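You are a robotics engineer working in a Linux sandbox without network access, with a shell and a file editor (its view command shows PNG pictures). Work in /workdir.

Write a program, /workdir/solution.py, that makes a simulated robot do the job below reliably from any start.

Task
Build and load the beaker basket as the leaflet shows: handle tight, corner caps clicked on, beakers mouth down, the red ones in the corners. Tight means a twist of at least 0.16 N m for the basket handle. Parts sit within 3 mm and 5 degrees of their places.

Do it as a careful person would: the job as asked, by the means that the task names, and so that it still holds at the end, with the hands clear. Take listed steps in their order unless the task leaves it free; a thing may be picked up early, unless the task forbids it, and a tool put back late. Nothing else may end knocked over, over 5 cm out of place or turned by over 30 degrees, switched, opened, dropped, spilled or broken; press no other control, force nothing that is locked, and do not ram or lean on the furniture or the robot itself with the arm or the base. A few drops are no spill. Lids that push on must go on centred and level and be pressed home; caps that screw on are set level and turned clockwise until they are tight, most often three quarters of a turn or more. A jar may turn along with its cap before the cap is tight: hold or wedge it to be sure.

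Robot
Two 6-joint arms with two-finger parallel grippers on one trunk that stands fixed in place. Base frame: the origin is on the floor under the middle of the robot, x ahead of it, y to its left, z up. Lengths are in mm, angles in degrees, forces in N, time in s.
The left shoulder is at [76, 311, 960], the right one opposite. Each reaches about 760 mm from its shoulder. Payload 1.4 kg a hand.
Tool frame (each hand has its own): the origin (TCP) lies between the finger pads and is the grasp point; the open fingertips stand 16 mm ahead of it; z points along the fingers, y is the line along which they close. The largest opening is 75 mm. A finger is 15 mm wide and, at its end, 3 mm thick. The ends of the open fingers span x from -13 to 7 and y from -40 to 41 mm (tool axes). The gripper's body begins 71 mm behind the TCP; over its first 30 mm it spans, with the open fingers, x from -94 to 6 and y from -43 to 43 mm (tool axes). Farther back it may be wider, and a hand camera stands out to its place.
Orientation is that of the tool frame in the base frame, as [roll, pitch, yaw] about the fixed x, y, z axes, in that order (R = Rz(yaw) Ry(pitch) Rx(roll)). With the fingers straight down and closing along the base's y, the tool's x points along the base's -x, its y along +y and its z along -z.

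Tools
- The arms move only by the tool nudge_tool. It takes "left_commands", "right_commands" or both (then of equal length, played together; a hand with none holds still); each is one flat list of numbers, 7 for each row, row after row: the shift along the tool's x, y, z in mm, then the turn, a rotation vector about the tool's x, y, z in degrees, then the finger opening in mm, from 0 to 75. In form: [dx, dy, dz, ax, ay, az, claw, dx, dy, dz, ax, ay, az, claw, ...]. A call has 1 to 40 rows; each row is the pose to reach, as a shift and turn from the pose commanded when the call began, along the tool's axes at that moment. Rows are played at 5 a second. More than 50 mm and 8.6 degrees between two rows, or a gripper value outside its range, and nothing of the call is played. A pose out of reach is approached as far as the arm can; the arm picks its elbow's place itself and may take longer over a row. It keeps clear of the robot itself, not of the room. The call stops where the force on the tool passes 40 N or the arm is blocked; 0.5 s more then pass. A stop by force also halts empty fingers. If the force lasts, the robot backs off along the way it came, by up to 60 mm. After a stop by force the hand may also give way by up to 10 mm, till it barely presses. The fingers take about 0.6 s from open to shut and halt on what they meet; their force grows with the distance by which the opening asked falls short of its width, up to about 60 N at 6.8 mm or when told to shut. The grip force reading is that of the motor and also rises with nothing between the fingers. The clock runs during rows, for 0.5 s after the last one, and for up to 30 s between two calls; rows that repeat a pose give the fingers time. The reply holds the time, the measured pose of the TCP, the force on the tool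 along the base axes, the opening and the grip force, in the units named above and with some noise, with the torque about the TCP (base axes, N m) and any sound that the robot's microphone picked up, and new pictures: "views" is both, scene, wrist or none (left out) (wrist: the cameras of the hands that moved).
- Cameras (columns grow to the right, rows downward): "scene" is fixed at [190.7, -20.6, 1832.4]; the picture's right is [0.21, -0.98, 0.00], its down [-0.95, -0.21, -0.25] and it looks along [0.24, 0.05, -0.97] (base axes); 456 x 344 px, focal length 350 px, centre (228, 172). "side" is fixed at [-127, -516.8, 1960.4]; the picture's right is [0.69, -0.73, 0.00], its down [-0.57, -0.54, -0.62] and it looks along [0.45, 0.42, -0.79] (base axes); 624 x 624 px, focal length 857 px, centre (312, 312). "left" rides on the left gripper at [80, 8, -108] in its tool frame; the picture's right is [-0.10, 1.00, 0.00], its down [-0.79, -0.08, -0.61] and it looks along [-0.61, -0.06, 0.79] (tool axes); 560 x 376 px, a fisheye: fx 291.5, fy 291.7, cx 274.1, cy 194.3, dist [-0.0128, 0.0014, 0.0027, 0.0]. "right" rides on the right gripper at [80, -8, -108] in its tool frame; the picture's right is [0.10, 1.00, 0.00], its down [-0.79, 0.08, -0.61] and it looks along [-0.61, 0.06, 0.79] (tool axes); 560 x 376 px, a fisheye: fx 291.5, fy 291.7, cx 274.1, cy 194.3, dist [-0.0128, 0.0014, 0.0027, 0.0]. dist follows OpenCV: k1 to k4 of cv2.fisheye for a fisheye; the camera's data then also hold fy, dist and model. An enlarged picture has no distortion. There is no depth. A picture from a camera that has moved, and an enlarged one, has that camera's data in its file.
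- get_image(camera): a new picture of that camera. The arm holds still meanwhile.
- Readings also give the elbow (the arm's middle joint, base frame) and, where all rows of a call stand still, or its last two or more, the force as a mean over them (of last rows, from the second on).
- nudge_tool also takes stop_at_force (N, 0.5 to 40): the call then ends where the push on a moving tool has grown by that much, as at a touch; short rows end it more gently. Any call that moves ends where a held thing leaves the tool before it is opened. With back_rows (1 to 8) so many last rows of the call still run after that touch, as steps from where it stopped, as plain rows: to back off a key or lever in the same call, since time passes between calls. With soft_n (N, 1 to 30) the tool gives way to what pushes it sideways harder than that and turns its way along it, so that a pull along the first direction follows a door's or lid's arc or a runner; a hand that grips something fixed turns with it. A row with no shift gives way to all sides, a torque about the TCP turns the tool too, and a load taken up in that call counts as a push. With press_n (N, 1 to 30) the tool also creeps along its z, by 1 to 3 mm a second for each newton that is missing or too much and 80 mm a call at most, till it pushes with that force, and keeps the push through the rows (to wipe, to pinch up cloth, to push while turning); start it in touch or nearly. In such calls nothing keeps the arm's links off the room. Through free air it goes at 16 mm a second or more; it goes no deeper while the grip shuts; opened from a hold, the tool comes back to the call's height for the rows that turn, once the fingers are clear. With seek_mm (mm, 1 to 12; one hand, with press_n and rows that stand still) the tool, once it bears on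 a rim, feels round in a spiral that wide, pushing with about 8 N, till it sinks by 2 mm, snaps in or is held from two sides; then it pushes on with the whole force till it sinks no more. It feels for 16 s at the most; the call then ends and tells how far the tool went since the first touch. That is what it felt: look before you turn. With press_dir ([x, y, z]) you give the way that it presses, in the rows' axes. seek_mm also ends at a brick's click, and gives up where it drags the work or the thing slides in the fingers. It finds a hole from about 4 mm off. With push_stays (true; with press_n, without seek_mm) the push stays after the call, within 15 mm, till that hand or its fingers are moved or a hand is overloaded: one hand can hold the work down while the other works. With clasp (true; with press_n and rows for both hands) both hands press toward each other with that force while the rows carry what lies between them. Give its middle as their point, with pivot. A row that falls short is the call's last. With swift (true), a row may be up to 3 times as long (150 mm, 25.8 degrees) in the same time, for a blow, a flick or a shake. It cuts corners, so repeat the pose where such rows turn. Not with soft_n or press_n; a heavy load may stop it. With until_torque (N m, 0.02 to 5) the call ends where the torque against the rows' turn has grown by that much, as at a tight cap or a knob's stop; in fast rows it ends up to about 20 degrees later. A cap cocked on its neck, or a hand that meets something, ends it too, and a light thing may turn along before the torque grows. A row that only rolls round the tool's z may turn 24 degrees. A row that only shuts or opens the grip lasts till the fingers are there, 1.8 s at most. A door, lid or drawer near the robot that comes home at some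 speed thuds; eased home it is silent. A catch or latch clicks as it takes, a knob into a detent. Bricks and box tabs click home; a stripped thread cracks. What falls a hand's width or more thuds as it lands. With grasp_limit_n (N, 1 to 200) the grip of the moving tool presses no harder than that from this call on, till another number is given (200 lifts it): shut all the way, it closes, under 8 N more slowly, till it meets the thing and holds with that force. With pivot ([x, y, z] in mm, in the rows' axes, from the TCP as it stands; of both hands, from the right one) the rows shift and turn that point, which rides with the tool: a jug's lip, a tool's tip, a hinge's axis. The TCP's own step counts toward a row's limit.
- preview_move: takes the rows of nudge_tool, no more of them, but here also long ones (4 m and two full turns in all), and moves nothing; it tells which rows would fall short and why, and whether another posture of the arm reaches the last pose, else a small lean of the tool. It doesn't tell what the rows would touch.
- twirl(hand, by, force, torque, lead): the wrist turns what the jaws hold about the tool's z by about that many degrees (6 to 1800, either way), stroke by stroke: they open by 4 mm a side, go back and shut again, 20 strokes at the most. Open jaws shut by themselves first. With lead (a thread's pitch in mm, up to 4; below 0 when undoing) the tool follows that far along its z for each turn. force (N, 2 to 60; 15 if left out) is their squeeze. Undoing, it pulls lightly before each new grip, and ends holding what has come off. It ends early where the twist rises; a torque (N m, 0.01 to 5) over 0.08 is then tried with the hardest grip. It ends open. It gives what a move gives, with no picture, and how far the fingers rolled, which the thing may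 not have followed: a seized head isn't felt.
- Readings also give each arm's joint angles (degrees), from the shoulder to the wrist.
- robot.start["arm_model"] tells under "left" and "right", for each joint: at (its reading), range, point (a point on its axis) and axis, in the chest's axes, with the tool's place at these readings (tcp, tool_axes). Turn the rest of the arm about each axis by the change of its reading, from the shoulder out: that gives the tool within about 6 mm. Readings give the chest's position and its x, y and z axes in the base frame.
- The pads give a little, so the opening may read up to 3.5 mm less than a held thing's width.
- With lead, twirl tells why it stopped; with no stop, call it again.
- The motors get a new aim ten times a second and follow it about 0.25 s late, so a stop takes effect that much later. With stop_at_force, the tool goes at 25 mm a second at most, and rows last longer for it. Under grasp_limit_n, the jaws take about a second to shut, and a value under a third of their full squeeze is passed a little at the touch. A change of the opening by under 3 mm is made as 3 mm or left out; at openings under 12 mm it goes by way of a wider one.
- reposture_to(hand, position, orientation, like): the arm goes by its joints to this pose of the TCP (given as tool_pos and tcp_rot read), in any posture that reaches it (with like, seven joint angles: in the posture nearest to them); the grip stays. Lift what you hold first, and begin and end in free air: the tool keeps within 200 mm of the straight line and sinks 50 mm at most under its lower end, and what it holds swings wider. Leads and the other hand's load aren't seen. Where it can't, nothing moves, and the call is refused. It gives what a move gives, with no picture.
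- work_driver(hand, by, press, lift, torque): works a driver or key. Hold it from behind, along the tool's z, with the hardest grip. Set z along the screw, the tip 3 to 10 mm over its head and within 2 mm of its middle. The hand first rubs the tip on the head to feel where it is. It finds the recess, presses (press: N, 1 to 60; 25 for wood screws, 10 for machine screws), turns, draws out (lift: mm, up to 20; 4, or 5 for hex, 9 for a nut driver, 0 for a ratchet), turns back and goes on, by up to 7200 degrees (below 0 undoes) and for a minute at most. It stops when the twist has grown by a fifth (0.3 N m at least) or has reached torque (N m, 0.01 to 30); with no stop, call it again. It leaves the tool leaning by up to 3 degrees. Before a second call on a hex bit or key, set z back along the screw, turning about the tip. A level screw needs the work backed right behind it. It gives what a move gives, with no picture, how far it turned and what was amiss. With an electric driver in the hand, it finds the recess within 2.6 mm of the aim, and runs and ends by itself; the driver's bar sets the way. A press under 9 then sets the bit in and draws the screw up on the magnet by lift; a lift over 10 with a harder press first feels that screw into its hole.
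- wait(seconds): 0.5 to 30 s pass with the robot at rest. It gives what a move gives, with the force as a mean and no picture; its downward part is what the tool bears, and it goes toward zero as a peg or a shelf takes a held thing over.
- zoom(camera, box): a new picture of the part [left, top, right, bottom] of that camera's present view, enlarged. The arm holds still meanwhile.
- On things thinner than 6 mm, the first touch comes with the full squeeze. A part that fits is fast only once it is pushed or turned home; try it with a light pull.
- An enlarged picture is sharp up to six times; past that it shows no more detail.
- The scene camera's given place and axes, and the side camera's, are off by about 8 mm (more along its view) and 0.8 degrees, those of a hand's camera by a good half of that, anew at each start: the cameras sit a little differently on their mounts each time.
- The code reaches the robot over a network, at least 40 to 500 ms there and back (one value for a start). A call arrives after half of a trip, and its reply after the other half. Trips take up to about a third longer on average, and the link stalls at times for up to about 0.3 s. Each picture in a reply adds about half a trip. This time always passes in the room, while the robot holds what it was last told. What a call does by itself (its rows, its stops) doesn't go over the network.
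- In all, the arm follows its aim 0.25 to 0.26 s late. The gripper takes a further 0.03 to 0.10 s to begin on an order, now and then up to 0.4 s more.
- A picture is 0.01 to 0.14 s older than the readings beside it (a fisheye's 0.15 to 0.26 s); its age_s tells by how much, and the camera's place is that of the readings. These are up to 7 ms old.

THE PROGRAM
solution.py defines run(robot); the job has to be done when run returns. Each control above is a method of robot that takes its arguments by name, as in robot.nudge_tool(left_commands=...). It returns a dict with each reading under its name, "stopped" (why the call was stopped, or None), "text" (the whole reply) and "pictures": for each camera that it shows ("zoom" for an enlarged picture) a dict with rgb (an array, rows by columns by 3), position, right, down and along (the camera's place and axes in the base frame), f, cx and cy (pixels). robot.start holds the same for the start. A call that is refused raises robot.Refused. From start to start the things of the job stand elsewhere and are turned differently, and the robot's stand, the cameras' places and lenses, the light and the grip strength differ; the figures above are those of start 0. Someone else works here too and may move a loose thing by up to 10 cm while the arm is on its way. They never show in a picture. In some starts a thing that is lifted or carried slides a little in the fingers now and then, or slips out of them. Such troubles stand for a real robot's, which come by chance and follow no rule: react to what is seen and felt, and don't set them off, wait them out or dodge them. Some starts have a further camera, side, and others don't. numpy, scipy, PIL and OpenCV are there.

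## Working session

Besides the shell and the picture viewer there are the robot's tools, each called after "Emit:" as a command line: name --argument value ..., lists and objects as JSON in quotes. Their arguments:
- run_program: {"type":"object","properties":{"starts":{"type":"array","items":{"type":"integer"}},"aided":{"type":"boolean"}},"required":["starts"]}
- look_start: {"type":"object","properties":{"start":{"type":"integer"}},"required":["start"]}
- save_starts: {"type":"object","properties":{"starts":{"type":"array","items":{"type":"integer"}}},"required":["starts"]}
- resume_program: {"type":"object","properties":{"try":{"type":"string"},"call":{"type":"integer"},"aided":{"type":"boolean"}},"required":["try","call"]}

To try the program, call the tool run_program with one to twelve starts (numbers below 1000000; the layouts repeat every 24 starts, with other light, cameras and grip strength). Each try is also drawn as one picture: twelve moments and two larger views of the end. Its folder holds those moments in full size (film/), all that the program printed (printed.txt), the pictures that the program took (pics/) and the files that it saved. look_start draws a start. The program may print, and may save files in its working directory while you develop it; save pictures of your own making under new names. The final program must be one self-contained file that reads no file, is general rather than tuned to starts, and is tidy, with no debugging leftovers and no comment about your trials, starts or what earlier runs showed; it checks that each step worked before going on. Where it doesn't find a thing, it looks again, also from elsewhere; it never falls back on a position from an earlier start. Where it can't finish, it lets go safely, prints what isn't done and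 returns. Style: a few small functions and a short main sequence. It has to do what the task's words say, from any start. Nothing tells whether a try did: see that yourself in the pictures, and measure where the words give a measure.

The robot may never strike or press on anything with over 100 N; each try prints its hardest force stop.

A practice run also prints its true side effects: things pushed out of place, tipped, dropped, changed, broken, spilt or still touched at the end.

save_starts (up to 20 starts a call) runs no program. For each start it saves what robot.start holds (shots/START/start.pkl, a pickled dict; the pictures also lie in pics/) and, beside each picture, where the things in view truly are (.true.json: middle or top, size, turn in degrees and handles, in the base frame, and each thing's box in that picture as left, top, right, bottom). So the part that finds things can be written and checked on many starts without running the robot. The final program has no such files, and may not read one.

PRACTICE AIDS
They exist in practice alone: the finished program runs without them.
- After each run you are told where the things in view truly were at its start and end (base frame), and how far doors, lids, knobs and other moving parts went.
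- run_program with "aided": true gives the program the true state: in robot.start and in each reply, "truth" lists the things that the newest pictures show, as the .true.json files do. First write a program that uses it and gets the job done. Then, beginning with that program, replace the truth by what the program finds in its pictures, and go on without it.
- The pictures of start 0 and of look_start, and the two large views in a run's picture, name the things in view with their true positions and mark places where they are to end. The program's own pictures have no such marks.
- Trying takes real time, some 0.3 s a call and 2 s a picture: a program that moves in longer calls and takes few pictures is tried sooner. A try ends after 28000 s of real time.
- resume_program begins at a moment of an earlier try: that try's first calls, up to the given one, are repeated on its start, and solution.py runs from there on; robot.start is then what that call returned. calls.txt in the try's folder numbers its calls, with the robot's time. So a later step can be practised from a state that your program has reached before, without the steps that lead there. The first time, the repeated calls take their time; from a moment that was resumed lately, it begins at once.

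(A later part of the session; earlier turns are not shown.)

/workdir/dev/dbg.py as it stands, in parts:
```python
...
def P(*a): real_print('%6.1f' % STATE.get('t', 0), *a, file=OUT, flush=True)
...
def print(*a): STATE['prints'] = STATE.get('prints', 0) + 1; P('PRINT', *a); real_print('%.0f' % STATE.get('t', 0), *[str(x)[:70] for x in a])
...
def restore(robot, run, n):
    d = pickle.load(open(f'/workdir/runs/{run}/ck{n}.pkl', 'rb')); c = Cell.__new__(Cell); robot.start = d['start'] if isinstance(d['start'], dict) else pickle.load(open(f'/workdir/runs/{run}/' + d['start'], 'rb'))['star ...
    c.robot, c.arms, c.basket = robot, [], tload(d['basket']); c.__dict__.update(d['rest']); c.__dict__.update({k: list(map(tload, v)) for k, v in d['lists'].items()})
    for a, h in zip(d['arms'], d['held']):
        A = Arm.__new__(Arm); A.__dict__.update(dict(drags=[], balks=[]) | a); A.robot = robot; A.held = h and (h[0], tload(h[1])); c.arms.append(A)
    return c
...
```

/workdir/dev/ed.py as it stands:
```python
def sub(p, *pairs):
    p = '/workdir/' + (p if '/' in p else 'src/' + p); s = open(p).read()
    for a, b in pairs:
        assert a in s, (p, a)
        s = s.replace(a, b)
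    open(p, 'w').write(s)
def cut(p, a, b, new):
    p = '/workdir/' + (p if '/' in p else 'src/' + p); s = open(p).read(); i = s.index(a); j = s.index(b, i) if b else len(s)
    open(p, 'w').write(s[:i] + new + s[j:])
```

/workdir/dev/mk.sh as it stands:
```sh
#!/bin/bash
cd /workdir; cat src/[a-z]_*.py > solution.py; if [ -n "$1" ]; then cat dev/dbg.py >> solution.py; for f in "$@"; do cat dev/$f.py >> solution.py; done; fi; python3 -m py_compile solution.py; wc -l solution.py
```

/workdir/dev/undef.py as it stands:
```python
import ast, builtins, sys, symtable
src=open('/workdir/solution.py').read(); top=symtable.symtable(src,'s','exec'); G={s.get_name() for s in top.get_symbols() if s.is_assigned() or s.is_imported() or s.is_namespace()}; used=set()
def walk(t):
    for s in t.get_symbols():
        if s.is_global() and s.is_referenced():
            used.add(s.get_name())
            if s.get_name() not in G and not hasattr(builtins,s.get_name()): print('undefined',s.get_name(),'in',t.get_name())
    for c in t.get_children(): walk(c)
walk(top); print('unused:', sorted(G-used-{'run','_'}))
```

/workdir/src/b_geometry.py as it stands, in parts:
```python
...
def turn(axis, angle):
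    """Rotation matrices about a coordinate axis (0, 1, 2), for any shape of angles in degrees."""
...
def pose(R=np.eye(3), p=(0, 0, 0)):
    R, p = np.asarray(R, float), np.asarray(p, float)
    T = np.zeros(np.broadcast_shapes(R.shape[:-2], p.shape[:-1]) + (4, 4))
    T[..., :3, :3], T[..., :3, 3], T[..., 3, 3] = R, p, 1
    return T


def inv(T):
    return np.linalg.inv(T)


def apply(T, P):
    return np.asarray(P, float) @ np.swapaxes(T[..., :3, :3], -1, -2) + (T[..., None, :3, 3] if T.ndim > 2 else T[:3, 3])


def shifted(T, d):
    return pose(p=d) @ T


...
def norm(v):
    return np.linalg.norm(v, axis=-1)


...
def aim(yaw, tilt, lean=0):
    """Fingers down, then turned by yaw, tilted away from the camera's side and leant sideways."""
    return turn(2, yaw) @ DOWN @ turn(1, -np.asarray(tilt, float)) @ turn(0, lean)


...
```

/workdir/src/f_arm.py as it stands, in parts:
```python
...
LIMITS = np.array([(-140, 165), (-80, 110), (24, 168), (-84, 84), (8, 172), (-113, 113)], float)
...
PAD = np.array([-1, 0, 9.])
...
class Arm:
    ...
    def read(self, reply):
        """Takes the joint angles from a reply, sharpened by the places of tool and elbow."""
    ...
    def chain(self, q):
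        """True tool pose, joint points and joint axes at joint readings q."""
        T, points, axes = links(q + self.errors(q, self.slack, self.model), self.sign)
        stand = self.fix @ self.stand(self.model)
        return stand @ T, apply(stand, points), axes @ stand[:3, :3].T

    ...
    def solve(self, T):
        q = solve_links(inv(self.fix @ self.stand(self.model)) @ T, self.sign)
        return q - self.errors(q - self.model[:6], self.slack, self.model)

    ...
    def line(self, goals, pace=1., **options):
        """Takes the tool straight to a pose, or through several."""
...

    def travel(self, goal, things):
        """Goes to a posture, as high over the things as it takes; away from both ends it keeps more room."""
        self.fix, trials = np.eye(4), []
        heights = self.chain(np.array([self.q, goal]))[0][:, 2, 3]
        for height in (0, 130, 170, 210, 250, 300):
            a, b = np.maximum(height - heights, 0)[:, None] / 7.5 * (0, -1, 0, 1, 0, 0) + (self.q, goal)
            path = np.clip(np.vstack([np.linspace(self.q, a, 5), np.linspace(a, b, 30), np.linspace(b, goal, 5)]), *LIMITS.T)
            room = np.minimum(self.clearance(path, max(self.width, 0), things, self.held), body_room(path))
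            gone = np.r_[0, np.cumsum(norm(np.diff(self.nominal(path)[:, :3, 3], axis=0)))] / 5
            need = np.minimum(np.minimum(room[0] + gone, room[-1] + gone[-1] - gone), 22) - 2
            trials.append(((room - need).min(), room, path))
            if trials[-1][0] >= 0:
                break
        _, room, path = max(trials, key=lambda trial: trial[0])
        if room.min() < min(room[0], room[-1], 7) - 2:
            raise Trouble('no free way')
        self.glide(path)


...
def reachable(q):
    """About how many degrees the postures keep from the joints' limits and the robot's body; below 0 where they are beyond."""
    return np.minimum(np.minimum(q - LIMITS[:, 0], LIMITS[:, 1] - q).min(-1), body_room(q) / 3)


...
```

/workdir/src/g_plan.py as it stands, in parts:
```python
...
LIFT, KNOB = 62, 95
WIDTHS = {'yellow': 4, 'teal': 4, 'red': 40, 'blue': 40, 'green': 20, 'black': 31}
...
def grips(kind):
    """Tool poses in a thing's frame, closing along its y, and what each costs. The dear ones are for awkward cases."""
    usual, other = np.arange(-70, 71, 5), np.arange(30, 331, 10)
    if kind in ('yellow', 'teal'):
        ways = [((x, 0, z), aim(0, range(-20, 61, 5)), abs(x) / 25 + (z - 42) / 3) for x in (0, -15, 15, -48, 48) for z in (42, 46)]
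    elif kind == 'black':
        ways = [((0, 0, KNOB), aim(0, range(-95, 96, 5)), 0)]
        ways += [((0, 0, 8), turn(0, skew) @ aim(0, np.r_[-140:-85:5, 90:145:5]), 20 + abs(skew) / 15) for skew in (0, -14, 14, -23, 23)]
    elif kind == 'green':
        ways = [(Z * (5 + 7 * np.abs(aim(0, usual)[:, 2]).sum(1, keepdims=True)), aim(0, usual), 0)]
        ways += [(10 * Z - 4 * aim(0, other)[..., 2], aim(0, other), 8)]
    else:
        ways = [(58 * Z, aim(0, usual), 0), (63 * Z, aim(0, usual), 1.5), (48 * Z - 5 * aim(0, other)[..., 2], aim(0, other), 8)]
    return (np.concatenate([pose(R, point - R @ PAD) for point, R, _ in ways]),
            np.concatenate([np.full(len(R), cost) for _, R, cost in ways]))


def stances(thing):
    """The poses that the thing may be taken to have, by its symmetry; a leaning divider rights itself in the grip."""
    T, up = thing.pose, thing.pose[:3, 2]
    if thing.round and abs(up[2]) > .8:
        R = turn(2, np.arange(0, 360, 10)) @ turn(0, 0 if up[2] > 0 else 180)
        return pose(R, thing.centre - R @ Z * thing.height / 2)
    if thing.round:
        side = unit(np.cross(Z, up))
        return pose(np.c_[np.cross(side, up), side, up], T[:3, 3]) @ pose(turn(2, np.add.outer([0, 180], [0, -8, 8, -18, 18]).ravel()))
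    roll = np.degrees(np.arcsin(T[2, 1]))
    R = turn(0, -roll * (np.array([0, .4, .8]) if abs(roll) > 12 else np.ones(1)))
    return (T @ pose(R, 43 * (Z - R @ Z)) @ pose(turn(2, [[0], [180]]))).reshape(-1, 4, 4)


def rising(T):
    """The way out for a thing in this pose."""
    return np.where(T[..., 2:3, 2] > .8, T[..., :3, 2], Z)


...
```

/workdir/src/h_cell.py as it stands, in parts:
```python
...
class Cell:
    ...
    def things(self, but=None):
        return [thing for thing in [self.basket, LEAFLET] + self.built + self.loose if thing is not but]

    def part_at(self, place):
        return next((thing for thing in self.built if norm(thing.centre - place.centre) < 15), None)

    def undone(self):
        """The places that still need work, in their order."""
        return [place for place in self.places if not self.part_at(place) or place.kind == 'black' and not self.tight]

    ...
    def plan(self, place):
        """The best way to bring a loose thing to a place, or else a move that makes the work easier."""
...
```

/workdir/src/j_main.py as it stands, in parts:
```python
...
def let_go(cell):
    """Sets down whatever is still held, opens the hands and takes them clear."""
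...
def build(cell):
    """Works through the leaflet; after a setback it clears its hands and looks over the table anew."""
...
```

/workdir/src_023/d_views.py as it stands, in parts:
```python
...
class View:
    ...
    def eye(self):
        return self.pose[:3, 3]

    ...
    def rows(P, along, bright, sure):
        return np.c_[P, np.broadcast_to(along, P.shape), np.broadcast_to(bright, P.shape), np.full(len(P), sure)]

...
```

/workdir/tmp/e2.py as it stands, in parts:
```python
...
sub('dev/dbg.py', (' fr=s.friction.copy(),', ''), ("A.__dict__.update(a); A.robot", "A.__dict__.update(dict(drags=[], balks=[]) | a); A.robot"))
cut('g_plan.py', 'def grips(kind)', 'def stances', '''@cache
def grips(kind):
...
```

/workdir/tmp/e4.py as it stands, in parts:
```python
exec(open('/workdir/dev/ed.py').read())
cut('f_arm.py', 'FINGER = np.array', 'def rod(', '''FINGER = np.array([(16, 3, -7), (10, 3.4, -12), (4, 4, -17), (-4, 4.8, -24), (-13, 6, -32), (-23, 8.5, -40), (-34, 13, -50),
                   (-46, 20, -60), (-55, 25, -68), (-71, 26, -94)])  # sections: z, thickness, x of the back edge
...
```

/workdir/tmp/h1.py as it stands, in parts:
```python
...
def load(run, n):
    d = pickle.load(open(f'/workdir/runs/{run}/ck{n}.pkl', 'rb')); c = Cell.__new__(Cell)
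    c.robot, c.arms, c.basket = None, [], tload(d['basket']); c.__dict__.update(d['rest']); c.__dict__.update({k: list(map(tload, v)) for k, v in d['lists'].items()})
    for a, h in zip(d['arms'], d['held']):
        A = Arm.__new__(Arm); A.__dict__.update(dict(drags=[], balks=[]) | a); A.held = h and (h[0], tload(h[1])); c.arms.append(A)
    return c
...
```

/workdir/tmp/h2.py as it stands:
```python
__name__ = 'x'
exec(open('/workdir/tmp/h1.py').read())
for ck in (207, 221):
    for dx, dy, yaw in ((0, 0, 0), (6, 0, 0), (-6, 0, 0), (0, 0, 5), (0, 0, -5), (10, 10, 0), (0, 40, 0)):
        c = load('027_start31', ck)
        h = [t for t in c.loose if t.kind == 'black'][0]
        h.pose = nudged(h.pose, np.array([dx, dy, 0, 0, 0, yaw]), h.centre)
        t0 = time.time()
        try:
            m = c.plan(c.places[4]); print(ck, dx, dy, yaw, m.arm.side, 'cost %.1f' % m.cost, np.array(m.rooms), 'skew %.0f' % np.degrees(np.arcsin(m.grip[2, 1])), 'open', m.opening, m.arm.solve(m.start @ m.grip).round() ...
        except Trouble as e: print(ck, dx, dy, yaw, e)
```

```bash
cd /workdir && cat > tmp/e1.py <<'EOF'
exec(open('/workdir/dev/ed.py').read())
sub('g_plan.py', ('''        ways += [((0, 0, 8), turn(0, skew) @ aim(0, np.r_[-140:-85:5, 90:145:5]), 20 + abs(skew) / 15) for skew in (0, -14, 14, -23, 23)]
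''', '''        skewed = [(turn(0, skew) @ aim(0, np.r_[-140:-99:5, 100:141:3]), 20 + abs(skew) / 15) for skew in (0, -10, 10, -20, 20, -28, 28)]
        ways += [(8 * Z - 3 * R[..., 2], R, cost) for R, cost in skewed]
'''), ("[0, -8, 8, -18, 18]", "[0, -5, 5, -11, 11, -18, 18]"))
EOF
python3 tmp/e1.py; python3 tmp/h2.py
```

```text
207 0 0 0 right cost 23.6 [ 6.2 25. ] skew 28 open 39.0 [ 17.  73.  44.  31.  62. -38.] [-145.66 -212.27   14.62] 16s
207 6 0 0 right cost 23.6 [ 4.62 25.  ] skew 28 open 44.0 [ 17.  71.  47.  27.  66. -39.] [-145.66 -212.27   14.62] 16s
207 -6 0 0 right cost 24.0 [ 3.13 25.  ] skew 28 open 36.0 [ 17.  71.  49.  28.  63. -38.] [-145.66 -212.27   14.62] 16s
207 0 0 5 right cost 23.8 [ 5.22 25.  ] skew 28 open 44.0 [ 17.  73.  43.  32.  63. -44.] [-145.66 -212.27   14.62] 15s
207 0 0 -5 right cost 23.7 [ 3.18 25.  ] skew 28 open 36.0 [ 17.  69.  53.  24.  66. -33.] [-145.66 -212.27   14.62] 23s
207 10 10 0 right cost 24.6 [ 2.35 25.  ] skew 28 open 36.0 [ 18.  74.  42.  29.  67. -38.] [-145.66 -212.27   14.62] 21s
207 0 40 0 no way to bring a handle to its place
221 0 0 0 right cost 23.4 [ 3.46 25.  ] skew 28 open 36.0 [ 18.  72.  47.  27.  65. -39.] [-139.45 -160.89   14.62] 17s
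221 6 0 0 right cost 23.3 [ 5.11 25.  ] skew 28 open 39.0 [ 18.  74.  42.  29.  65. -39.] [-139.45 -160.89   14.62] 17s
221 -6 0 0 right cost 23.9 [ 2.79 25.  ] skew 20 open 36.0 [ 17.  74.  42.  34.  62. -48.] [-139.45 -160.89   14.62] 17s
221 0 0 5 right cost 24.0 [ 5.02 25.  ] skew 28 open 44.0 [ 17.  77.  36.  35.  62. -44.] [-139.45 -160.89   14.62] 17s
221 0 0 -5 right cost 23.7 [ 2.29 25.  ] skew 20 open 36.0 [ 18.  72.  47.  28.  65. -42.] [-139.45 -160.89   14.62] 18s
221 10 10 0 right cost 25.1 [ 1.94 25.  ] skew 28 open 36.0 [ 18.  77.  36.  32.  66. -38.] [-139.45 -160.89   14.62] 17s
221 0 40 0 no way to bring a handle to its place
```

```bash
cd /workdir && cat tmp/g1.py; for d in runs/027_start*; do echo "== $d $(grep -c SITS $d/out.txt) sits, $(grep -c '  OFF' $d/out.txt) off; end $(grep -E 'PRINT' $d/out.txt | tail -1)"; grep -E "PRINT|  OFF|STOP" $d/out.txt | head -12 | cut -c1-150; grep STROKE $d/out.txt | tail -1 | cut -c1-200; done
```

```text
exec(open('dev/lib.py').read())
import re
for run in sorted(glob.glob('runs/023_*')):
    L=pickle.load(open(run+'/log.pkl','rb'))
    lines=open(run+'/out.txt').read().splitlines()
    for i,e in enumerate(L):
        if e['what']=='refit' and e['kind'] in('red','blue') and tuple(e['reaches'])==(6,3,2,1.5):
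            T0,T=e['T0'],e['T']
            if np.abs(T0[:2,3]).max()>80: continue
            S=[x for x in L[:i] if x['what']=='send']
            up,op,before=S[-1],S[-2],S[-3]
            sg=1 if up['side']=='right' else -1
            A=links(before['q'],sg)[0]; B=links(op['q'],sg)[0]; C=links(up['q'],sg)[0]
            R=[x for x in L[:i] if x['what']=='refit'][-2:]
            y=unit(A[:3,1]*(1,1,0)); x=np.cross(y,Z)
            d=T[:3,3]+T[:3,2]*36-T0[:3,3]-T0[:3,2]*36
            t=[l for l in lines if ("SITS" in l or "OFF" in l) and abs(float(l[:6]) - e["t"])<.06] if 1 else ''
            hi=[r for r in R if np.allclose(r['T'][:3,:3],T0[:3,:3],atol=2e-3)]
            print(run[-2:],'%5.0f'%e['t'],up['side'][0],T0[:2,3].round(),'shift x %5.1f y %5.1f'%(d@x,d@y),'| open move',(np.array([x,y,Z])@(B-A)[:3,3]).round(1),'up',(np.array([x,y,Z])@(C-B)[:3,3]).round(1),'h %.1f'%((R[0]['T'][2,3])-6),'tilt',(np.degrees(np.array([x,y])@T0[:3,2])).round(1),'w %.1f'%before['w'], t[0][7:40] if t else '')
== runs/027_start27 21 sits, 0 off; end 1491.2 PRINT The basket is built and loaded.
 359.1 STOP left stopped in row 7 (left hand): the held thing left the tool; the commanded pose is now the measured one [-1.4, 0.4, -1.1] [-0.04, 0.02
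 360.1 PRINT Setback: stopped in row 7 (left hand): the held thing left the tool; the commanded pose is now the measured one
 415.0 STOP right stopped in row 7 (right hand): the held thing left the tool; the commanded pose is now the measured one [-0.1, -0.3, -1.3] [0.02, 0.
 416.0 PRINT Setback: stopped in row 7 (right hand): the held thing left the tool; the commanded pose is now the measured one
1491.2 PRINT The basket is built and loaded.
 779.1   STROKE [ 5  5  7  5  4  3 20 26 21 27 29 31] Fz [9 9 8 8 8 8 8 9 7 8 7 9]
== runs/027_start28 12 sits, 1 off; end 2200.8 PRINT Not done: red beaker
 345.1 STOP left stopped in row 6 (left hand): the held thing left the tool; the commanded pose is now the measured one [-1.0, 1.3, -1.8] [-0.03, -0.0
 346.0 PRINT Setback: stopped in row 6 (left hand): the held thing left the tool; the commanded pose is now the measured one
 967.9 STOP right stopped in row 6 (right hand): the held thing left the tool; the commanded pose is now the measured one [1.1, 0.8, -0.4] [0.06, -0.0
 968.7 PRINT Setback: stopped in row 6 (right hand): the held thing left the tool; the commanded pose is now the measured one
1373.9   OFF blue [ 2.21 -0.16  0.03] tilt 0.4
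1414.0 PRINT Setback: no red beaker was found
1509.7 PRINT Setback: no red beaker was found
1593.8 PRINT Setback: no red beaker was found
1677.7 PRINT Setback: no red beaker was found
1768.2 PRINT Setback: no red beaker was found
1850.8 PRINT Setback: no red beaker was found
1938.3 PRINT Setback: no red beaker was found
 695.1   STROKE [20 24 29 34] Fz [8 8 9 9]
== runs/027_start29 21 sits, 1 off; end 1389.8 PRINT The basket is built and loaded.
1031.3   OFF blue [-1.56 -1.23  0.87] tilt 0.3
1389.8 PRINT The basket is built and loaded.
 710.5   STROKE [18 22 24 28 34] Fz [8 8 7 8 9]
== runs/027_start30 21 sits, 0 off; end 1313.8 PRINT The basket is built and loaded.
1085.6 PRINT Setback: the blue beaker is not where it was
1313.8 PRINT The basket is built and loaded.
 673.2   STROKE [16 21 25 31 28 33] Fz [8 9 9 8 9 9]
== runs/027_start31 4 sits, 0 off; end  660.2 PRINT Not done: handle, corner cap, corner cap, corner cap, corner cap, red beaker, blue beaker, red beaker, blue beaker, blue beaker, red beaker, blue beaker, red beaker
 358.0 PRINT Setback: no way to bring a handle to its place
 394.8 PRINT Setback: no way to bring a handle to its place
 425.4 PRINT Setback: no way to bring a handle to its place
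 458.9 PRINT Setback: no way to bring a handle to its place
 492.6 PRINT Setback: no way to bring a handle to its place
 527.1 PRINT Setback: no way to bring a handle to its place
 562.4 PRINT Setback: no way to bring a handle to its place
 593.1 PRINT Setback: no way to bring a handle to its place
 626.5 PRINT Setback: no way to bring a handle to its place
 660.2 PRINT Setback: no way to bring a handle to its place
 660.2 PRINT Giving up: a handle could not be put in place
 660.2 PRINT Not done: handle, corner cap, corner cap, corner cap, corner cap, red beaker, blue beaker, red beaker, blue beaker, blue beaker, red beak
== runs/027_start33 29 sits, 6 off; end 1453.1 PRINT The basket is built and loaded.
 881.0   OFF red [-3.23  1.84  0.91] tilt 0.6
 914.3   OFF red [-2.32  1.27  0.76] tilt 0.3
 952.2   OFF red [-2.28  1.49  0.62] tilt 0.2
1019.1   OFF blue [-1.87  0.81  0.75] tilt 0.3
1188.8   OFF blue [2.18 0.06 0.35] tilt 0.3
1373.4   OFF red [-1.77  1.89  0.76] tilt 0.4
1453.1 PRINT The basket is built and loaded.
 613.8   STROKE [18 20 25 27 29 34] Fz [10  8 10 10 10 10]
== runs/027_start35 21 sits, 1 off; end 1507.3 PRINT The basket is built and loaded.
 308.2 PRINT Trying again: the divider does not go into its slots
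1119.1   OFF red [0.99 1.85 0.02] tilt 0.9
1507.3 PRINT The basket is built and loaded.
 862.5   STROKE [ 3  7  5  5 15 29 28 35] Fz [ 8  9  9  9  9 11 10 11]
== runs/027_start37 21 sits, 0 off; end 1282.3 PRINT The basket is built and loaded.
1157.9 PRINT Setback: the blue beaker is not where it was
1282.3 PRINT The basket is built and loaded.
 708.4   STROKE [ 9  5  6  9 20 26 27 32] Fz [ 7  8  9  8  7  9 10 10]
== runs/027_start40 29 sits, 3 off; end 1577.2 PRINT The basket is built and loaded.
1101.2   OFF blue [-2.02  0.05  0.9 ] tilt 0.3
1443.8   OFF red [-3.84  3.5  -0.18] tilt 0.3
1501.0   OFF blue [ 0.   -2.81  1.26] tilt 0.5
1577.2 PRINT The basket is built and loaded.
 699.7   STROKE [17 16 24 26 31 31 34] Fz [ 9  9  9 10  9 10  9]
== runs/027_start42 21 sits, 0 off; end 1104.1 PRINT The basket is built and loaded.
 306.3 PRINT Setback: the handle is not where it was let go
1104.1 PRINT The basket is built and loaded.
 614.2   STROKE [17 21 24 26 29 29 35] Fz [ 9  7  9 10 10 10  9]
== runs/027_start45 21 sits, 1 off; end 1297.3 PRINT The basket is built and loaded.
1130.0   OFF red [1.76 0.92 0.52] tilt 0.6
1297.3 PRINT The basket is built and loaded.
 646.8   STROKE [20 23 29 26 26 29 29 68] Fz [ 9  5  6  7 10  8  9  9]
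== runs/027_start47 21 sits, 1 off; end 1135.9 PRINT The basket is built and loaded.
 872.6   OFF red [1.67 1.48 0.79] tilt 0.6
1135.9 PRINT The basket is built and loaded.
 578.3   STROKE [23 27 30 29 35] Fz [10  8 10 10  8]
```

```bash
cd /workdir && cat > dev/x8.py <<'EOF'
def main(robot):
    c = restore(robot, '027_start31', 221)
    for arm in c.arms: arm.read(robot.start if False else arm.reply)
    STATE['maxprints'] = 4
    c.places = c.places[:5]
    build(c)
    let_go(c)
EOF
sed -i '/arm.read(robot.start if False/d' dev/x8.py; dev/mk.sh x8; python3 dev/undef.py
```

```text
1794 solution.py
unused: ['VIEWS', 'job']
```

Emit:
resume_program --try "027_start31" --call 221 --aided true

```text
start 31: the program ran to its end; ended at 866 s after 270 calls; force stops 0; side effects: none; picture: runs/028_start31/film.png
truly, at the start (base frame, mm): divider middle [544.0, -82.0, 766.0], turned -3.0 degrees; divider middle [560.0, -148.0, 772.0], turned 0.0 degrees; divider middle [560.0, -172.0, 772.0], turned 2.0 degrees; divider middle [560.0, -220.0, 772.0], turned 0.0 degrees; juice beaker middle [386.0, 215.0, 778.0], turned 69.0 degrees; juice beaker middle [360.0, 313.0, 778.0], turned 113.0 degrees; juice beaker middle [472.0, 216.0, 778.0], turned 81.0 degrees; juice beaker middle [439.0, 321.0, 778.0], turned 87.0 degrees; juice beaker middle [550.0, 197.0, 778.0], turned 66.0 degrees; juice beaker middle [525.0, 297.0, 778.0], turned 65.0 degrees; juice beaker middle [643.0, 216.0, 778.0], turned 94.0 degrees; juice beaker middle [645.0, 306.0, 778.0], turned 73.0 degrees; basket handle middle [636.0, -27.0, 757.0], turned -90.0 degrees; corner cap middle [423.0, -211.0, 751.0], turned -63.0 degrees; corner cap middle [437.0, -167.0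, 751.0], turned 168.0 degrees; corner cap middle [319.0, 191.0, 751.0], turned -69.0 degrees
truly, at the end (base frame, mm): divider middle [497.0, 6.0, 774.0], turned -1.0 degrees; divider middle [497.0, 68.0, 774.0], turned 0.0 degrees; divider middle [528.0, 36.0, 774.0], turned 89.0 degrees; divider middle [466.0, 37.0, 774.0], turned 89.0 degrees; juice beaker middle [386.0, 215.0, 778.0], turned 69.0 degrees; juice beaker middle [360.0, 313.0, 778.0], turned 113.0 degrees; juice beaker middle [472.0, 216.0, 778.0], turned 81.0 degrees; juice beaker middle [439.0, 321.0, 778.0], turned 87.0 degrees; juice beaker middle [550.0, 197.0, 778.0], turned 66.0 degrees; juice beaker middle [525.0, 297.0, 778.0], turned 65.0 degrees; juice beaker middle [643.0, 216.0, 778.0], turned 94.0 degrees; juice beaker middle [645.0, 306.0, 778.0], turned 73.0 degrees; basket handle middle [497.0, 37.0, 805.0], turned -114.0 degrees; corner cap middle [423.0, -211.0, 751.0], turned -63.0 degrees; corner cap middle [437.0, -167.0, 751.0], turned 168.0 degrees; corner cap middle [319.0, 191.0, 751.0], turned -69.0 degrees
```

```bash
cd /workdir && grep -v -E "learn|stops so far|STROKE|align" runs/028_start31/out.txt | cut -c1-210 | head -60; tail -5 runs/028_start31/out.txt | cut -c1-200
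```

```text
 422.6   refit black [0, 1, 2, 3, 4, 5] 0.17 492 at [-0.85 -1.63 62.47] moved [ 0.27 -0.25 -0.03 -0.06  0.17  0.  ]
 422.6 seek False [6, 7, 8, 9, 10, 11] [('red', 30, 257, 38), ('red', 150, 265, 38), ('red', -22, 176, 38), ('red', -109, 175, 38), ('blu', 149, 176, 37), ('blu', 56, 156, 37), ('blu', -136, 275, 36), ('blu', -
 422.6 CHECKPOINT 233 4
 422.6 PLAN black [-121.5  -210.19   12.79] RELAY right from [145.69 -62.17  14.84] tilt 124 cost 23.4 at [-2.4   0.85  6.41] rooms [ 3.34 25.  ] open 36.0 q [ 18.  72.  47.  27.  65. -39.] [ 12.  27. 130.   8.
 450.3   refit black [12, 13, 14] 0.80 261 at [145.62 -62.37  15.02] moved [-0.07 -0.2   0.19 -1.02 -0.07 -0.34]
 455.1   line [ 144.87 -108.34   41.12] err [ 0.3   0.18  1.46  0.06 -0.17  0.28]
 457.2   line [ 143.84 -110.56   16.16] err [-0.73 -2.03  0.5  -0.31  0.03 -0.16]
 462.5   grip (0, 45) 27.4 42.6
 465.0   line [ 144.83 -115.18   71.04] err [-0.85 -0.35 -4.08 -0.25  0.5  -0.  ]
 470.8   refit black [15, 16, 17] 0.83 225 at [-143.11 -161.76   71.9 ] moved [ 0.24  0.12 -0.09  0.02 -0.    0.09]
 470.8   refit black [15, 16, 17] 0.84 226 at [-143.03 -161.73   71.93] moved [ 0.31  0.15 -0.06  0.07 -0.03  0.47]
 476.1   line [-121.64 -210.28   19.56] err [-0.14 -0.1  -1.23 -0.09  0.04  0.17]
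 478.2   line [-121.61 -210.48   12.82] err [-0.11 -0.29  1.02  0.1  -0.12 -0.13]
 479.6   grip (38.9,) 39.4 0.1
 482.1   line [-122.21 -203.15   64.02] err [ 2.07  0.9   1.64  0.14 -0.51  0.08]
 482.1   refit black [18, 19, 20] 0.85 284 at [-140.3  -161.05   15.  ] moved [-0.85  0.08  0.3   0.04  0.07  0.39]
 482.1   TRUE basket handle [-140. -160.   15.] yaw 15.0 tilt 88
 482.1 CHECKPOINT 261 4
 482.1 PLAN black [-1.12 -1.39 10.  ]  right from [-140.3  -161.05   15.  ] tilt 50 cost 4.5 at [ 0.  0. 95.] rooms [12.97 25.  ] open 51.0 q [ 58.  61.  79.  65. 121. -48.] [ 38.  36. 100.  -6.  90.  -2.]
 493.1   refit black [21, 22, 23] 0.93 195 at [-140.36 -161.04   15.16] moved [-0.06  0.01  0.16  0.46  0.13  0.07]
 497.8   line [-155.46 -122.33   40.33] err [-0.35 -1.1  -0.76  0.02  0.03 -0.08]
 500.0   line [-154.87 -120.61   16.9 ] err [ 0.24  0.62 -0.18  0.2  -0.2   0.07]
 502.1   grip (0, 45) 30.7 42.9
 504.5   line [-120.73 -209.31   72.25] err [ 0.94  0.74 -2.53  0.17 -0.06 -0.04]
 512.4   refit black [24, 25, 26] 0.72 194 at [ -3.79  -3.15 127.15] moved [-0.41 -0.15  1.29 -0.03  0.03  0.  ]
 512.4   refit black [24, 25, 26] 0.73 195 at [ -3.82  -3.17 127.2 ] moved [-0.44 -0.17  1.35 -0.06  0.13  0.05]
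 519.8   refit black [27, 28, 29] 0.69 199 at [  0.19  -1.42 121.85] moved [ 0.28  0.18 -0.14 -0.03  0.02  0.  ]
 519.8   refit black [27, 28, 29] 0.69 199 at [  0.21  -1.4  121.85] moved [ 0.31  0.21 -0.14 -0.11  0.06  0.06]
 524.1   line [-1.55 -2.94 30.58] err [-0.43 -1.55  0.59 -0.23  0.35 -0.2 ]
 525.9   refit black [30, 31, 32] 0.73 177 at [-1.65 -2.2  83.61] moved [-0.51 -0.44 -0.11 -0.03 -0.01  0.  ]
 525.9   refit black [30, 31, 32] 0.75 177 at [-1.72 -2.27 83.59] moved [-0.58 -0.51 -0.14 -0.26 -0.02  0.03]
 530.0   line [-1.21 -2.38 13.95] err [-0.08 -0.99  1.95 -0.1   0.33 -0.06]
 530.0   refit black [33, 34, 35] 0.73 152 at [-1.07 -2.13 66.34] moved [ 0.01  0.   -0.02  0.   -0.03 -0.  ]
 530.0   refit black [33, 34, 35] 0.72 154 at [-1.05 -2.11 66.35] moved [ 0.03  0.02 -0.01  0.04 -0.25 -0.01]
 533.2   grip (42.2,) 42.7 0.0
 535.7   line [  1.73  -0.96 154.17] err [ 1.68  0.12  0.45  0.09 -0.22 -0.06]
 535.7   refit black [36, 37, 38] 0.77 179 at [-1.16 -1.37 66.2 ] moved [-0.09  0.76 -0.14  0.11 -0.16 -0.06]
 535.7   SITS black [-0.04  0.02  3.7 ] tilt 0.2
 535.7   TRUE basket handle [-1. -1. 66.] yaw -118.0 tilt 0
 535.7 CHECKPOINT 296 tighten
 551.7   refit black [39, 40, 41] 0.80 167 at [-1.16 -1.66 65.85] moved [-0.   -0.29 -0.35  0.06  0.11 -0.  ]
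 555.8   line [ -0.22   0.58 103.11] err [-0.48  1.46 -1.39  0.13  0.31  0.18]
 559.8   grip (0, 45) 31.0 43.4
 577.1   TRUE [([495.0, 38.0, 808.0], 111.0, 0), ([495.0, 7.0, 774.0], 0.0, 0)]
 580.8   grip (55,) 55.0 0.2
 589.2   line [  2.11  -1.91 106.72] err [ 1.85 -1.02  2.25 -0.34 -0.4  -0.14]
 589.2   BASKET [ 0.22 -1.79 -0.22] share 0.76 0.76 1
 589.2   refit black [42, 43, 44] 0.80 133 at [ 0.09 -2.07 65.69] moved [-0.08 -0.01 -0.16  0.06 -0.28 -0.01]
 594.9   grip (0, 45) 30.1 42.9
 612.0   TRUE [([495.0, 38.0, 808.0], -22.0, 0), ([496.0, 7.0, 774.0], 0.0, 0)]
 615.7   grip (55,) 55.0 0.0
 624.1   line [  2.    -1.09 105.53] err [ 0.71  0.23  1.19  0.15 -0.06 -0.1 ]
 624.1   refit black [45, 46, 47] 0.81 131 at [ 0.23 -2.1  65.15] moved [ 0.14 -0.03 -0.54  0.3  -0.17 -0.01]
 629.7   grip (0, 45) 31.0 43.6
 647.3   TRUE [([495.0, 38.0, 807.0], -154.0, 0), ([495.0, 7.0, 774.0], 0.0, 0)]
 651.2   grip (55,) 55.0 0.0
 659.7   line [  2.09  -2.81 106.16] err [ 0.78 -1.22  2.37 -0.26 -0.04 -0.16]
 659.7   refit black [48, 49, 50] 0.77 133 at [ 0.05 -2.11 64.94] moved [-0.19 -0.01 -0.21 -0.3   0.1  -0.01]
 665.3   grip (0, 45) 30.6 42.8
 682.6   TRUE [([496.0, 38.0, 807.0], 72.0, 0), ([496.0, 6.0, 774.0], 0.0, 0)]
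 838.3   TRUE [([497.0, 37.0, 805.0], -114.0, 0), ([497.0, 6.0, 774.0], 0.0, 0)]
 842.1   grip (55,) 54.6 0.1
 844.5   line [  4.13  -2.21 145.69] err [ 0.77 -0.74 -2.58  0.13  0.12 -0.07]
 859.2 learn right 43 [ 0.82 -0.59 -0.06 -0.04 -0.01 -0.03]
 866.3 cpu 25.961433892 MB 196 wall 1308.5224063396454
```

View /workdir/runs/028_start31/film.png

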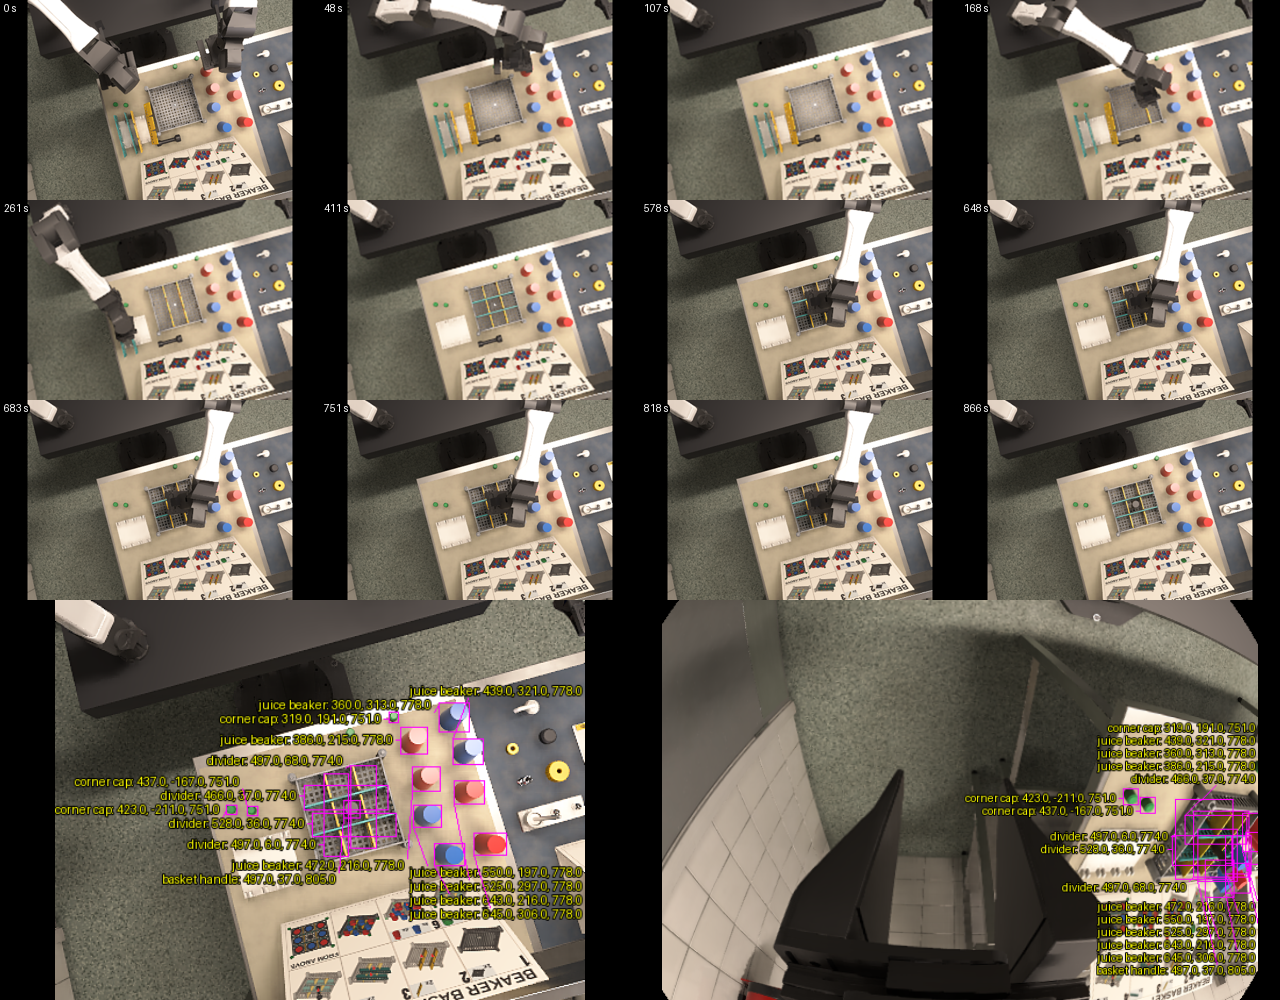

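```bash
cd /workdir
for f in runs/0{17,18,19,20,21,22,23,24,25,26,27}_*/out.txt; do awk -v f=$f '/PLAN/{p=$3" "$0} /STOP.*left the tool/{split(p,a," "); print f, $1, a[1], $6, $7, $8, "plan at", a[2]}' $f; done; ls runs | cut -c1-3 | uniq -c | tail -12
cat > tmp/c1.py <<'EOF'
__name__ = 'x'
exec(open('/workdir/tmp/h1.py').read())
import re
for run in sorted(glob.glob('runs/027_*')):
    L = pickle.load(open(run + '/log.pkl', 'rb')); ck = sorted(int(os.path.basename(f)[2:-4]) for f in glob.glob(run + '/ck*.pkl'))[-1]
    c = load(run[5:], ck); rows = []
    for e in L:
        if e['what'] == 'send' and e['claw'] == 0 and len(e['c']) > 5:
            arm = c.arms[e['side'] == 'left']; P = apply(arm.chain(e['c'])[0], PAD)[:, 0]
            if norm(P[-1, :2] - P[0, :2]) > 60:
                rows.append('%d:%d/%d' % (e['w'], min(P[0, 0], P[-1, 0]) - P[:, 0].min(), P[:, 2].max()) + '!' * int(P[:, 0].min() < -150))
    print(run[-2:], ' '.join(rows))
EOF
python3 tmp/c1.py
```

```text
runs/020_start2/out.txt 896.2 red row 6 (right plan at 883.9
runs/020_start5/out.txt 2200.3 red row 8 (right plan at 2173.3
runs/021_start4/out.txt 1064.0 blue row 9 (left plan at 1019.1
runs/023_start47/out.txt 1002.5 red row 8 (left plan at 983.9
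runs/023_start47/out.txt 1089.5 red row 7 (left plan at 1070.8
runs/027_start27/out.txt 359.1 black row 7 (left plan at 331.3
runs/027_start27/out.txt 415.0 black row 7 (right plan at 391.7
runs/027_start28/out.txt 345.1 black row 6 (left plan at 314.3
runs/027_start28/out.txt 967.9 red row 6 (right plan at 949.0
      1 016
      3 017
      1 018
      4 020
     10 021
      4 022
     12 023
      1 024
      1 025
      1 026
     12 027
      1 028
27 3:10/174 3:16/174 3:17/173 3:18/167 30:27/204! 18:0/97 18:10/161! 18:10/120 36:17/210 36:48/237 37:14/165 39:22/256 36:9/163 37:12/218 37:17/215 37:3/174
28 3:1/131 3:3/143 3:16/162 3:15/178 30:42/213 17:0/99 18:13/158 17:13/188 0:16/214! 38:11/173 39:43/236 37:10/161 39:47/237 36:11/161 37:22/220 38:21/215
29 3:3/133 3:3/133 3:17/174 3:18/175 31:7/122! 30:48/222 18:0/97 18:9/186! 18:5/121 18:20/177 39:16/217! 38:27/258! 37:9/172 38:40/262 39:12/162 38:14/211 36:16/219 36:10/178
30 18:11/146! 3:4/131 3:7/138 3:16/164 3:16/179 30:25/229 18:4/122! 18:13/164! 18:3/131! 18:3/110! 39:9/172 37:45/233 39:0/137 39:49/238 39:0/135 39:10/160! 39:21/216 37:25/229
31 3:3/131 3:6/135 3:17/161 3:17/177
33 2:3/131 3:3/147 2:15/163 3:13/179 30:42/249! 18:0/98 17:12/160! 18:5/133! 18:13/184 38:12/170 39:53/230 38:15/169 38:47/239 39:12/162 39:29/202 38:23/215 37:6/163!
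35 3:4/134 3:8/135 3:18/173 3:18/180 30:35/231 18:9/161! 18:14/171! 18:3/128! 18:0/97! 37:18/210! 37:47/235 38:13/163 37:45/239 39:12/161 36:24/198 37:22/214 37:10/178
37 17:11/147 18:11/148! 3:0/136 3:6/137 3:17/178 3:22/170 30:9/133! 30:19/199! 18:0/100 17:5/123! 17:5/129 17:18/186 39:20/200! 36:52/308! 37:10/174 39:40/258 39:14/161 39:22/195 39:22/215 39:13/176
40 3:3/139 3:20/172 3:18/169 3:17/176 30:0/81! 30:30/230! 18:0/98 18:10/158! 18:7/124 17:9/150 39:9/172 38:51/232 37:11/159 36:48/235 37:11/161 38:10/165! 37:21/215 36:47/313
42 3:12/171 3:4/132 3:4/138 3:5/132 30:29/205 18:0/95 18:16/164! 18:4/112! 18:12/160 38:23/214 37:32/252! 36:7/157 39:37/251 39:7/176 37:11/199 37:19/213 36:29/261
45 3:4/132 3:6/182 3:16/159 3:17/175 30:30/217! 18:0/96 18:7/136 18:13/180 36:18/199! 37:54/234 38:12/160 39:49/236 37:7/159 38:18/208 38:23/212 39:10/175
47 3:3/132 3:3/134 3:19/176 3:7/134 30:19/178! 18:0/96 17:5/119! 18:6/122 18:7/145 39:19/212 36:27/251! 39:9/182 38:47/254 38:10/163 36:17/199 37:19/215 37:12/176awk: fatal: cannot open file `runs/019_*/out.txt' for reading: No such file or directory
```

```bash
cd /workdir && cat > tmp/e1.py <<'EOF'
exec(open('/workdir/dev/ed.py').read())
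sub('f_arm.py', ('''    def travel(self, goal, things):
        """Goes to a posture, as high over the things as it takes; away from both ends it keeps more room."""
        self.fix, trials = np.eye(4), []
        heights = self.chain(np.array([self.q, goal]))[0][:, 2, 3]
        for height in (0, 130, 170, 210, 250, 300):
            a, b = np.maximum(height - heights, 0)[:, None] / 7.5 * (0, -1, 0, 1, 0, 0) + (self.q, goal)
            path = np.clip(np.vstack([np.linspace(self.q, a, 5), np.linspace(a, b, 30), np.linspace(b, goal, 5)]), *LIMITS.T)
            room =''', '''    def routes(self, goal):
        """Joint paths to a posture, the low ones first; a load goes straight across the table where it can."""
        share, T = np.linspace(0, 1, 40), self.chain(np.linspace(self.q, goal, 40))[0]
        if self.held:
            arches = [rise * np.minimum(np.minimum(share / up, (1 - share) / down), 1)
                      for rise in range(10, 125, 14) for up in (.05, .2, .5) for down in (.05, .2)]
            for arch in sorted(arches, key=sum):
                path = self.solve(pose(T[:, :3, :3], np.linspace(*T[[0, -1], :3, 3], 40) + np.outer(arch, Z)))
                if reachable(path).min() > 0:
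                    yield path
        for height in (0, 130, 170, 210, 250, 300):
            a, b = np.maximum(height - T[[0, -1], 2, 3], 0)[:, None] / 7.5 * (0, -1, 0, 1, 0, 0) + (self.q, goal)
            yield np.clip(np.vstack([np.linspace(self.q, a, 5), np.linspace(a, b, 30), np.linspace(b, goal, 5)]), *LIMITS.T)

    def travel(self, goal, things):
        """Goes to a posture, as high over the things as it takes; away from both ends it keeps more room."""
        self.fix, trials = np.eye(4), []
        for path in self.routes(goal):
            room ='''))
EOF
python3 tmp/e1.py; cat > tmp/c2.py <<'EOF'
__name__ = 'x'
exec(open('/workdir/tmp/h1.py').read())
for run in sys.argv[1:]:
    rows = []
    for ck in sorted(int(os.path.basename(f)[2:-4]) for f in glob.glob(f'runs/{run}/ck*.pkl')):
        c = load(run, ck); place = c.undone()[0]
        if c.part_at(place): continue
        try: m = c.plan(place)
        except Trouble: continue
        arm = m.arm; c.loose.remove(m.thing); arm.held = inv(m.grip), m.thing; arm.width = WIDTHS[m.thing.kind]
        arm.q = arm.solve(shifted(m.start @ m.grip, LIFT * rising(m.start)))
        rise = {'yellow': 68, 'teal': 68, 'green': 30}.get(m.thing.kind, 66)
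        goal = arm.solve(shifted(m.end @ m.grip, rise * Z)); got = []
        arm.glide = got.append; t0 = time.time()
        try: arm.travel(goal, c.things())
        except Trouble as e: rows.append(str(e)); continue
        p = got[0]; P = apply(arm.chain(p)[0], PAD)[:, 0]
        rows.append('%s:%d/%d,%d q%d %.1fs' % (m.thing.kind[:3], min(P[0, 0], P[-1, 0]) - P[:, 0].min(), P[10, 2], P[:, 2].max(), p[:, 2].min(), time.time() - t0))
    print(run[-2:], ' | '.join(rows), flush=True)
EOF
python3 tmp/c2.py 027_start28 027_start37 027_start47
```

```text
28 yel:0/121,124 q60 0.0s | yel:0/122,138 q53 0.0s | tea:0/133,137 q50 0.1s | tea:0/133,138 q59 0.1s | bla:38/185,213 q43 0.2s | bla:41/193,211 q48 0.1s | gre:0/86,101 q64 0.0s | gre:0/121,170 q65 0.2s | gre:0/90,100 q110 0.0s | gre:0/115,157 q33 0.2s | red:0/202,208 q35 0.3s | red:0/161,166 q55 0.1s | blu:0/160,165 q60 0.1s | red:0/175,180 q56 0.1s | blu:0/172,224 q24 0.2s | blu:0/127,137 q74 0.0s | red:0/189,195 q49 0.2s | blu:0/170,223 q56 0.2s | blu:0/132,139 q82 0.0s
37 gre:0/102,126 q51 0.2s | gre:0/106,108 q53 0.1s | yel:0/121,124 q56 0.0s | yel:0/126,136 q57 0.1s | tea:0/134,138 q48 0.1s | tea:0/122,138 q66 0.0s | bla:0/99,119 q59 0.1s | bla:0/115,176 q60 0.1s | gre:0/86,101 q65 0.0s | gre:0/94,115 q60 0.0s | gre:0/84,98 q96 0.0s | gre:0/116,158 q49 0.2s | red:0/189,195 q43 0.2s | blu:0/193,200 q52 0.2s | red:0/141,165 q61 0.1s | blu:0/178,237 q56 0.3s | blu:0/161,166 q67 0.1s | red:0/158,194 q58 0.1s | blu:0/178,237 q53 0.3s | blu:0/170,223 q59 0.2s | red:0/142,167 q61 0.1s
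47 yel:0/131,137 q64 0.1s | yel:0/115,124 q61 0.0s | tea:0/134,138 q69 0.1s | tea:0/126,126 q76 0.0s | bla:17/151,169 q59 0.1s | gre:0/86,100 q62 0.0s | gre:0/105,115 q60 0.1s | gre:0/85,99 q104 0.0s | gre:0/90,100 q41 0.0s | red:0/171,222 q53 0.2s | blu:0/178,237 q45 0.3s | red:0/128,137 q59 0.0s | red:0/132,138 q56 0.0s | blu:0/178,237 q52 0.3s | blu:0/128,138 q55 0.0s | red:0/157,195 q52 0.2s | blu:0/177,237 q46 0.3s | red:0/142,167 q59 0.1s
```

```bash
cd /workdir && cat > tmp/e1.py <<'EOF'
exec(open('/workdir/dev/ed.py').read())
sub('f_arm.py', ('''a load goes straight across the table where it can."""''', '''a load is kept close over the table where it can be."""'''),
('''            arches = [rise * np.minimum(np.minimum(share / up, (1 - share) / down), 1)
                      for rise in range(10, 125, 14) for up in (.05, .2, .5) for down in (.05, .2)]
            for arch in sorted(arches, key=sum):
                path = self.solve(pose(T[:, :3, :3], np.linspace(*T[[0, -1], :3, 3], 40) + np.outer(arch, Z)))
''', '''            line = np.linspace(*T[[0, -1], :3, 3], 40)
            aside = np.outer(np.sin(np.pi * share ** 1.5), np.cross(Z, line[-1] - line[0]))
            arches = [np.outer(np.minimum(np.minimum(share / up, (1 - share) / down), 1), rise * Z) + swerve * aside
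                      for rise in range(10, 125, 14) for up in (.05, .2, .5) for down in (.05, .2) for swerve in (0, -.2, .2)]
            for arch in sorted(arches, key=lambda arch: np.abs(arch).sum(0) @ (.3, .3, 1) + 20 * arch[:, 2].max()):
                path = self.solve(pose(T[:, :3, :3], line + arch))
'''))
EOF
python3 tmp/e1.py; python3 tmp/c2.py 027_start28 027_start37 027_start47
```

```text
28 yel:0/121,124 q60 0.0s | yel:0/122,138 q53 0.1s | tea:0/133,137 q50 0.1s | tea:0/133,138 q59 0.1s | bla:0/120,188 q42 0.2s | bla:1/114,174 q35 0.1s | gre:0/86,101 q64 0.0s | gre:0/104,114 q65 0.2s | gre:0/90,100 q110 0.0s | gre:0/94,115 q29 0.2s | red:0/146,151 q55 0.2s | red:0/161,166 q55 0.2s | blu:0/160,165 q60 0.2s | red:0/175,180 q56 0.3s | blu:0/172,224 q24 0.6s | blu:0/127,137 q74 0.0s | red:8/161,166 q49 0.3s | blu:0/141,165 q56 0.3s | blu:0/132,139 q82 0.0s
37 gre:0/106,107 q51 0.3s | gre:0/106,108 q53 0.3s | yel:0/121,124 q56 0.0s | yel:0/126,136 q57 0.1s | tea:0/134,138 q48 0.1s | tea:0/122,138 q66 0.1s | bla:0/92,105 q59 0.3s | bla:0/115,176 q60 0.2s | gre:0/86,101 q65 0.0s | gre:0/94,115 q60 0.1s | gre:0/84,98 q96 0.0s | gre:3/88,102 q49 0.1s | red:0/175,181 q55 0.4s | blu:0/165,170 q39 0.3s | red:0/141,165 q61 0.2s | blu:0/189,195 q56 0.6s | blu:0/161,166 q67 0.2s | red:36/148,152 q58 0.2s | blu:0/160,166 q53 0.3s | blu:0/134,151 q59 0.2s | red:0/135,153 q61 0.2s
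47 yel:0/131,137 q64 0.1s | yel:0/115,124 q61 0.0s | tea:0/134,138 q69 0.1s | tea:0/126,126 q76 0.0s | bla:0/106,168 q40 0.0s | gre:0/86,100 q62 0.0s | gre:0/105,115 q60 0.2s | gre:0/85,99 q104 0.0s | gre:0/90,100 q41 0.0s | red:0/161,165 q41 0.3s | blu:0/161,165 q28 0.3s | red:0/128,137 q59 0.0s | red:0/132,138 q56 0.0s | blu:0/178,237 q52 0.8s | blu:0/128,138 q55 0.0s | red:30/136,152 q61 0.2s | blu:0/159,165 q52 0.3s | red:0/135,153 q59 0.2s
```

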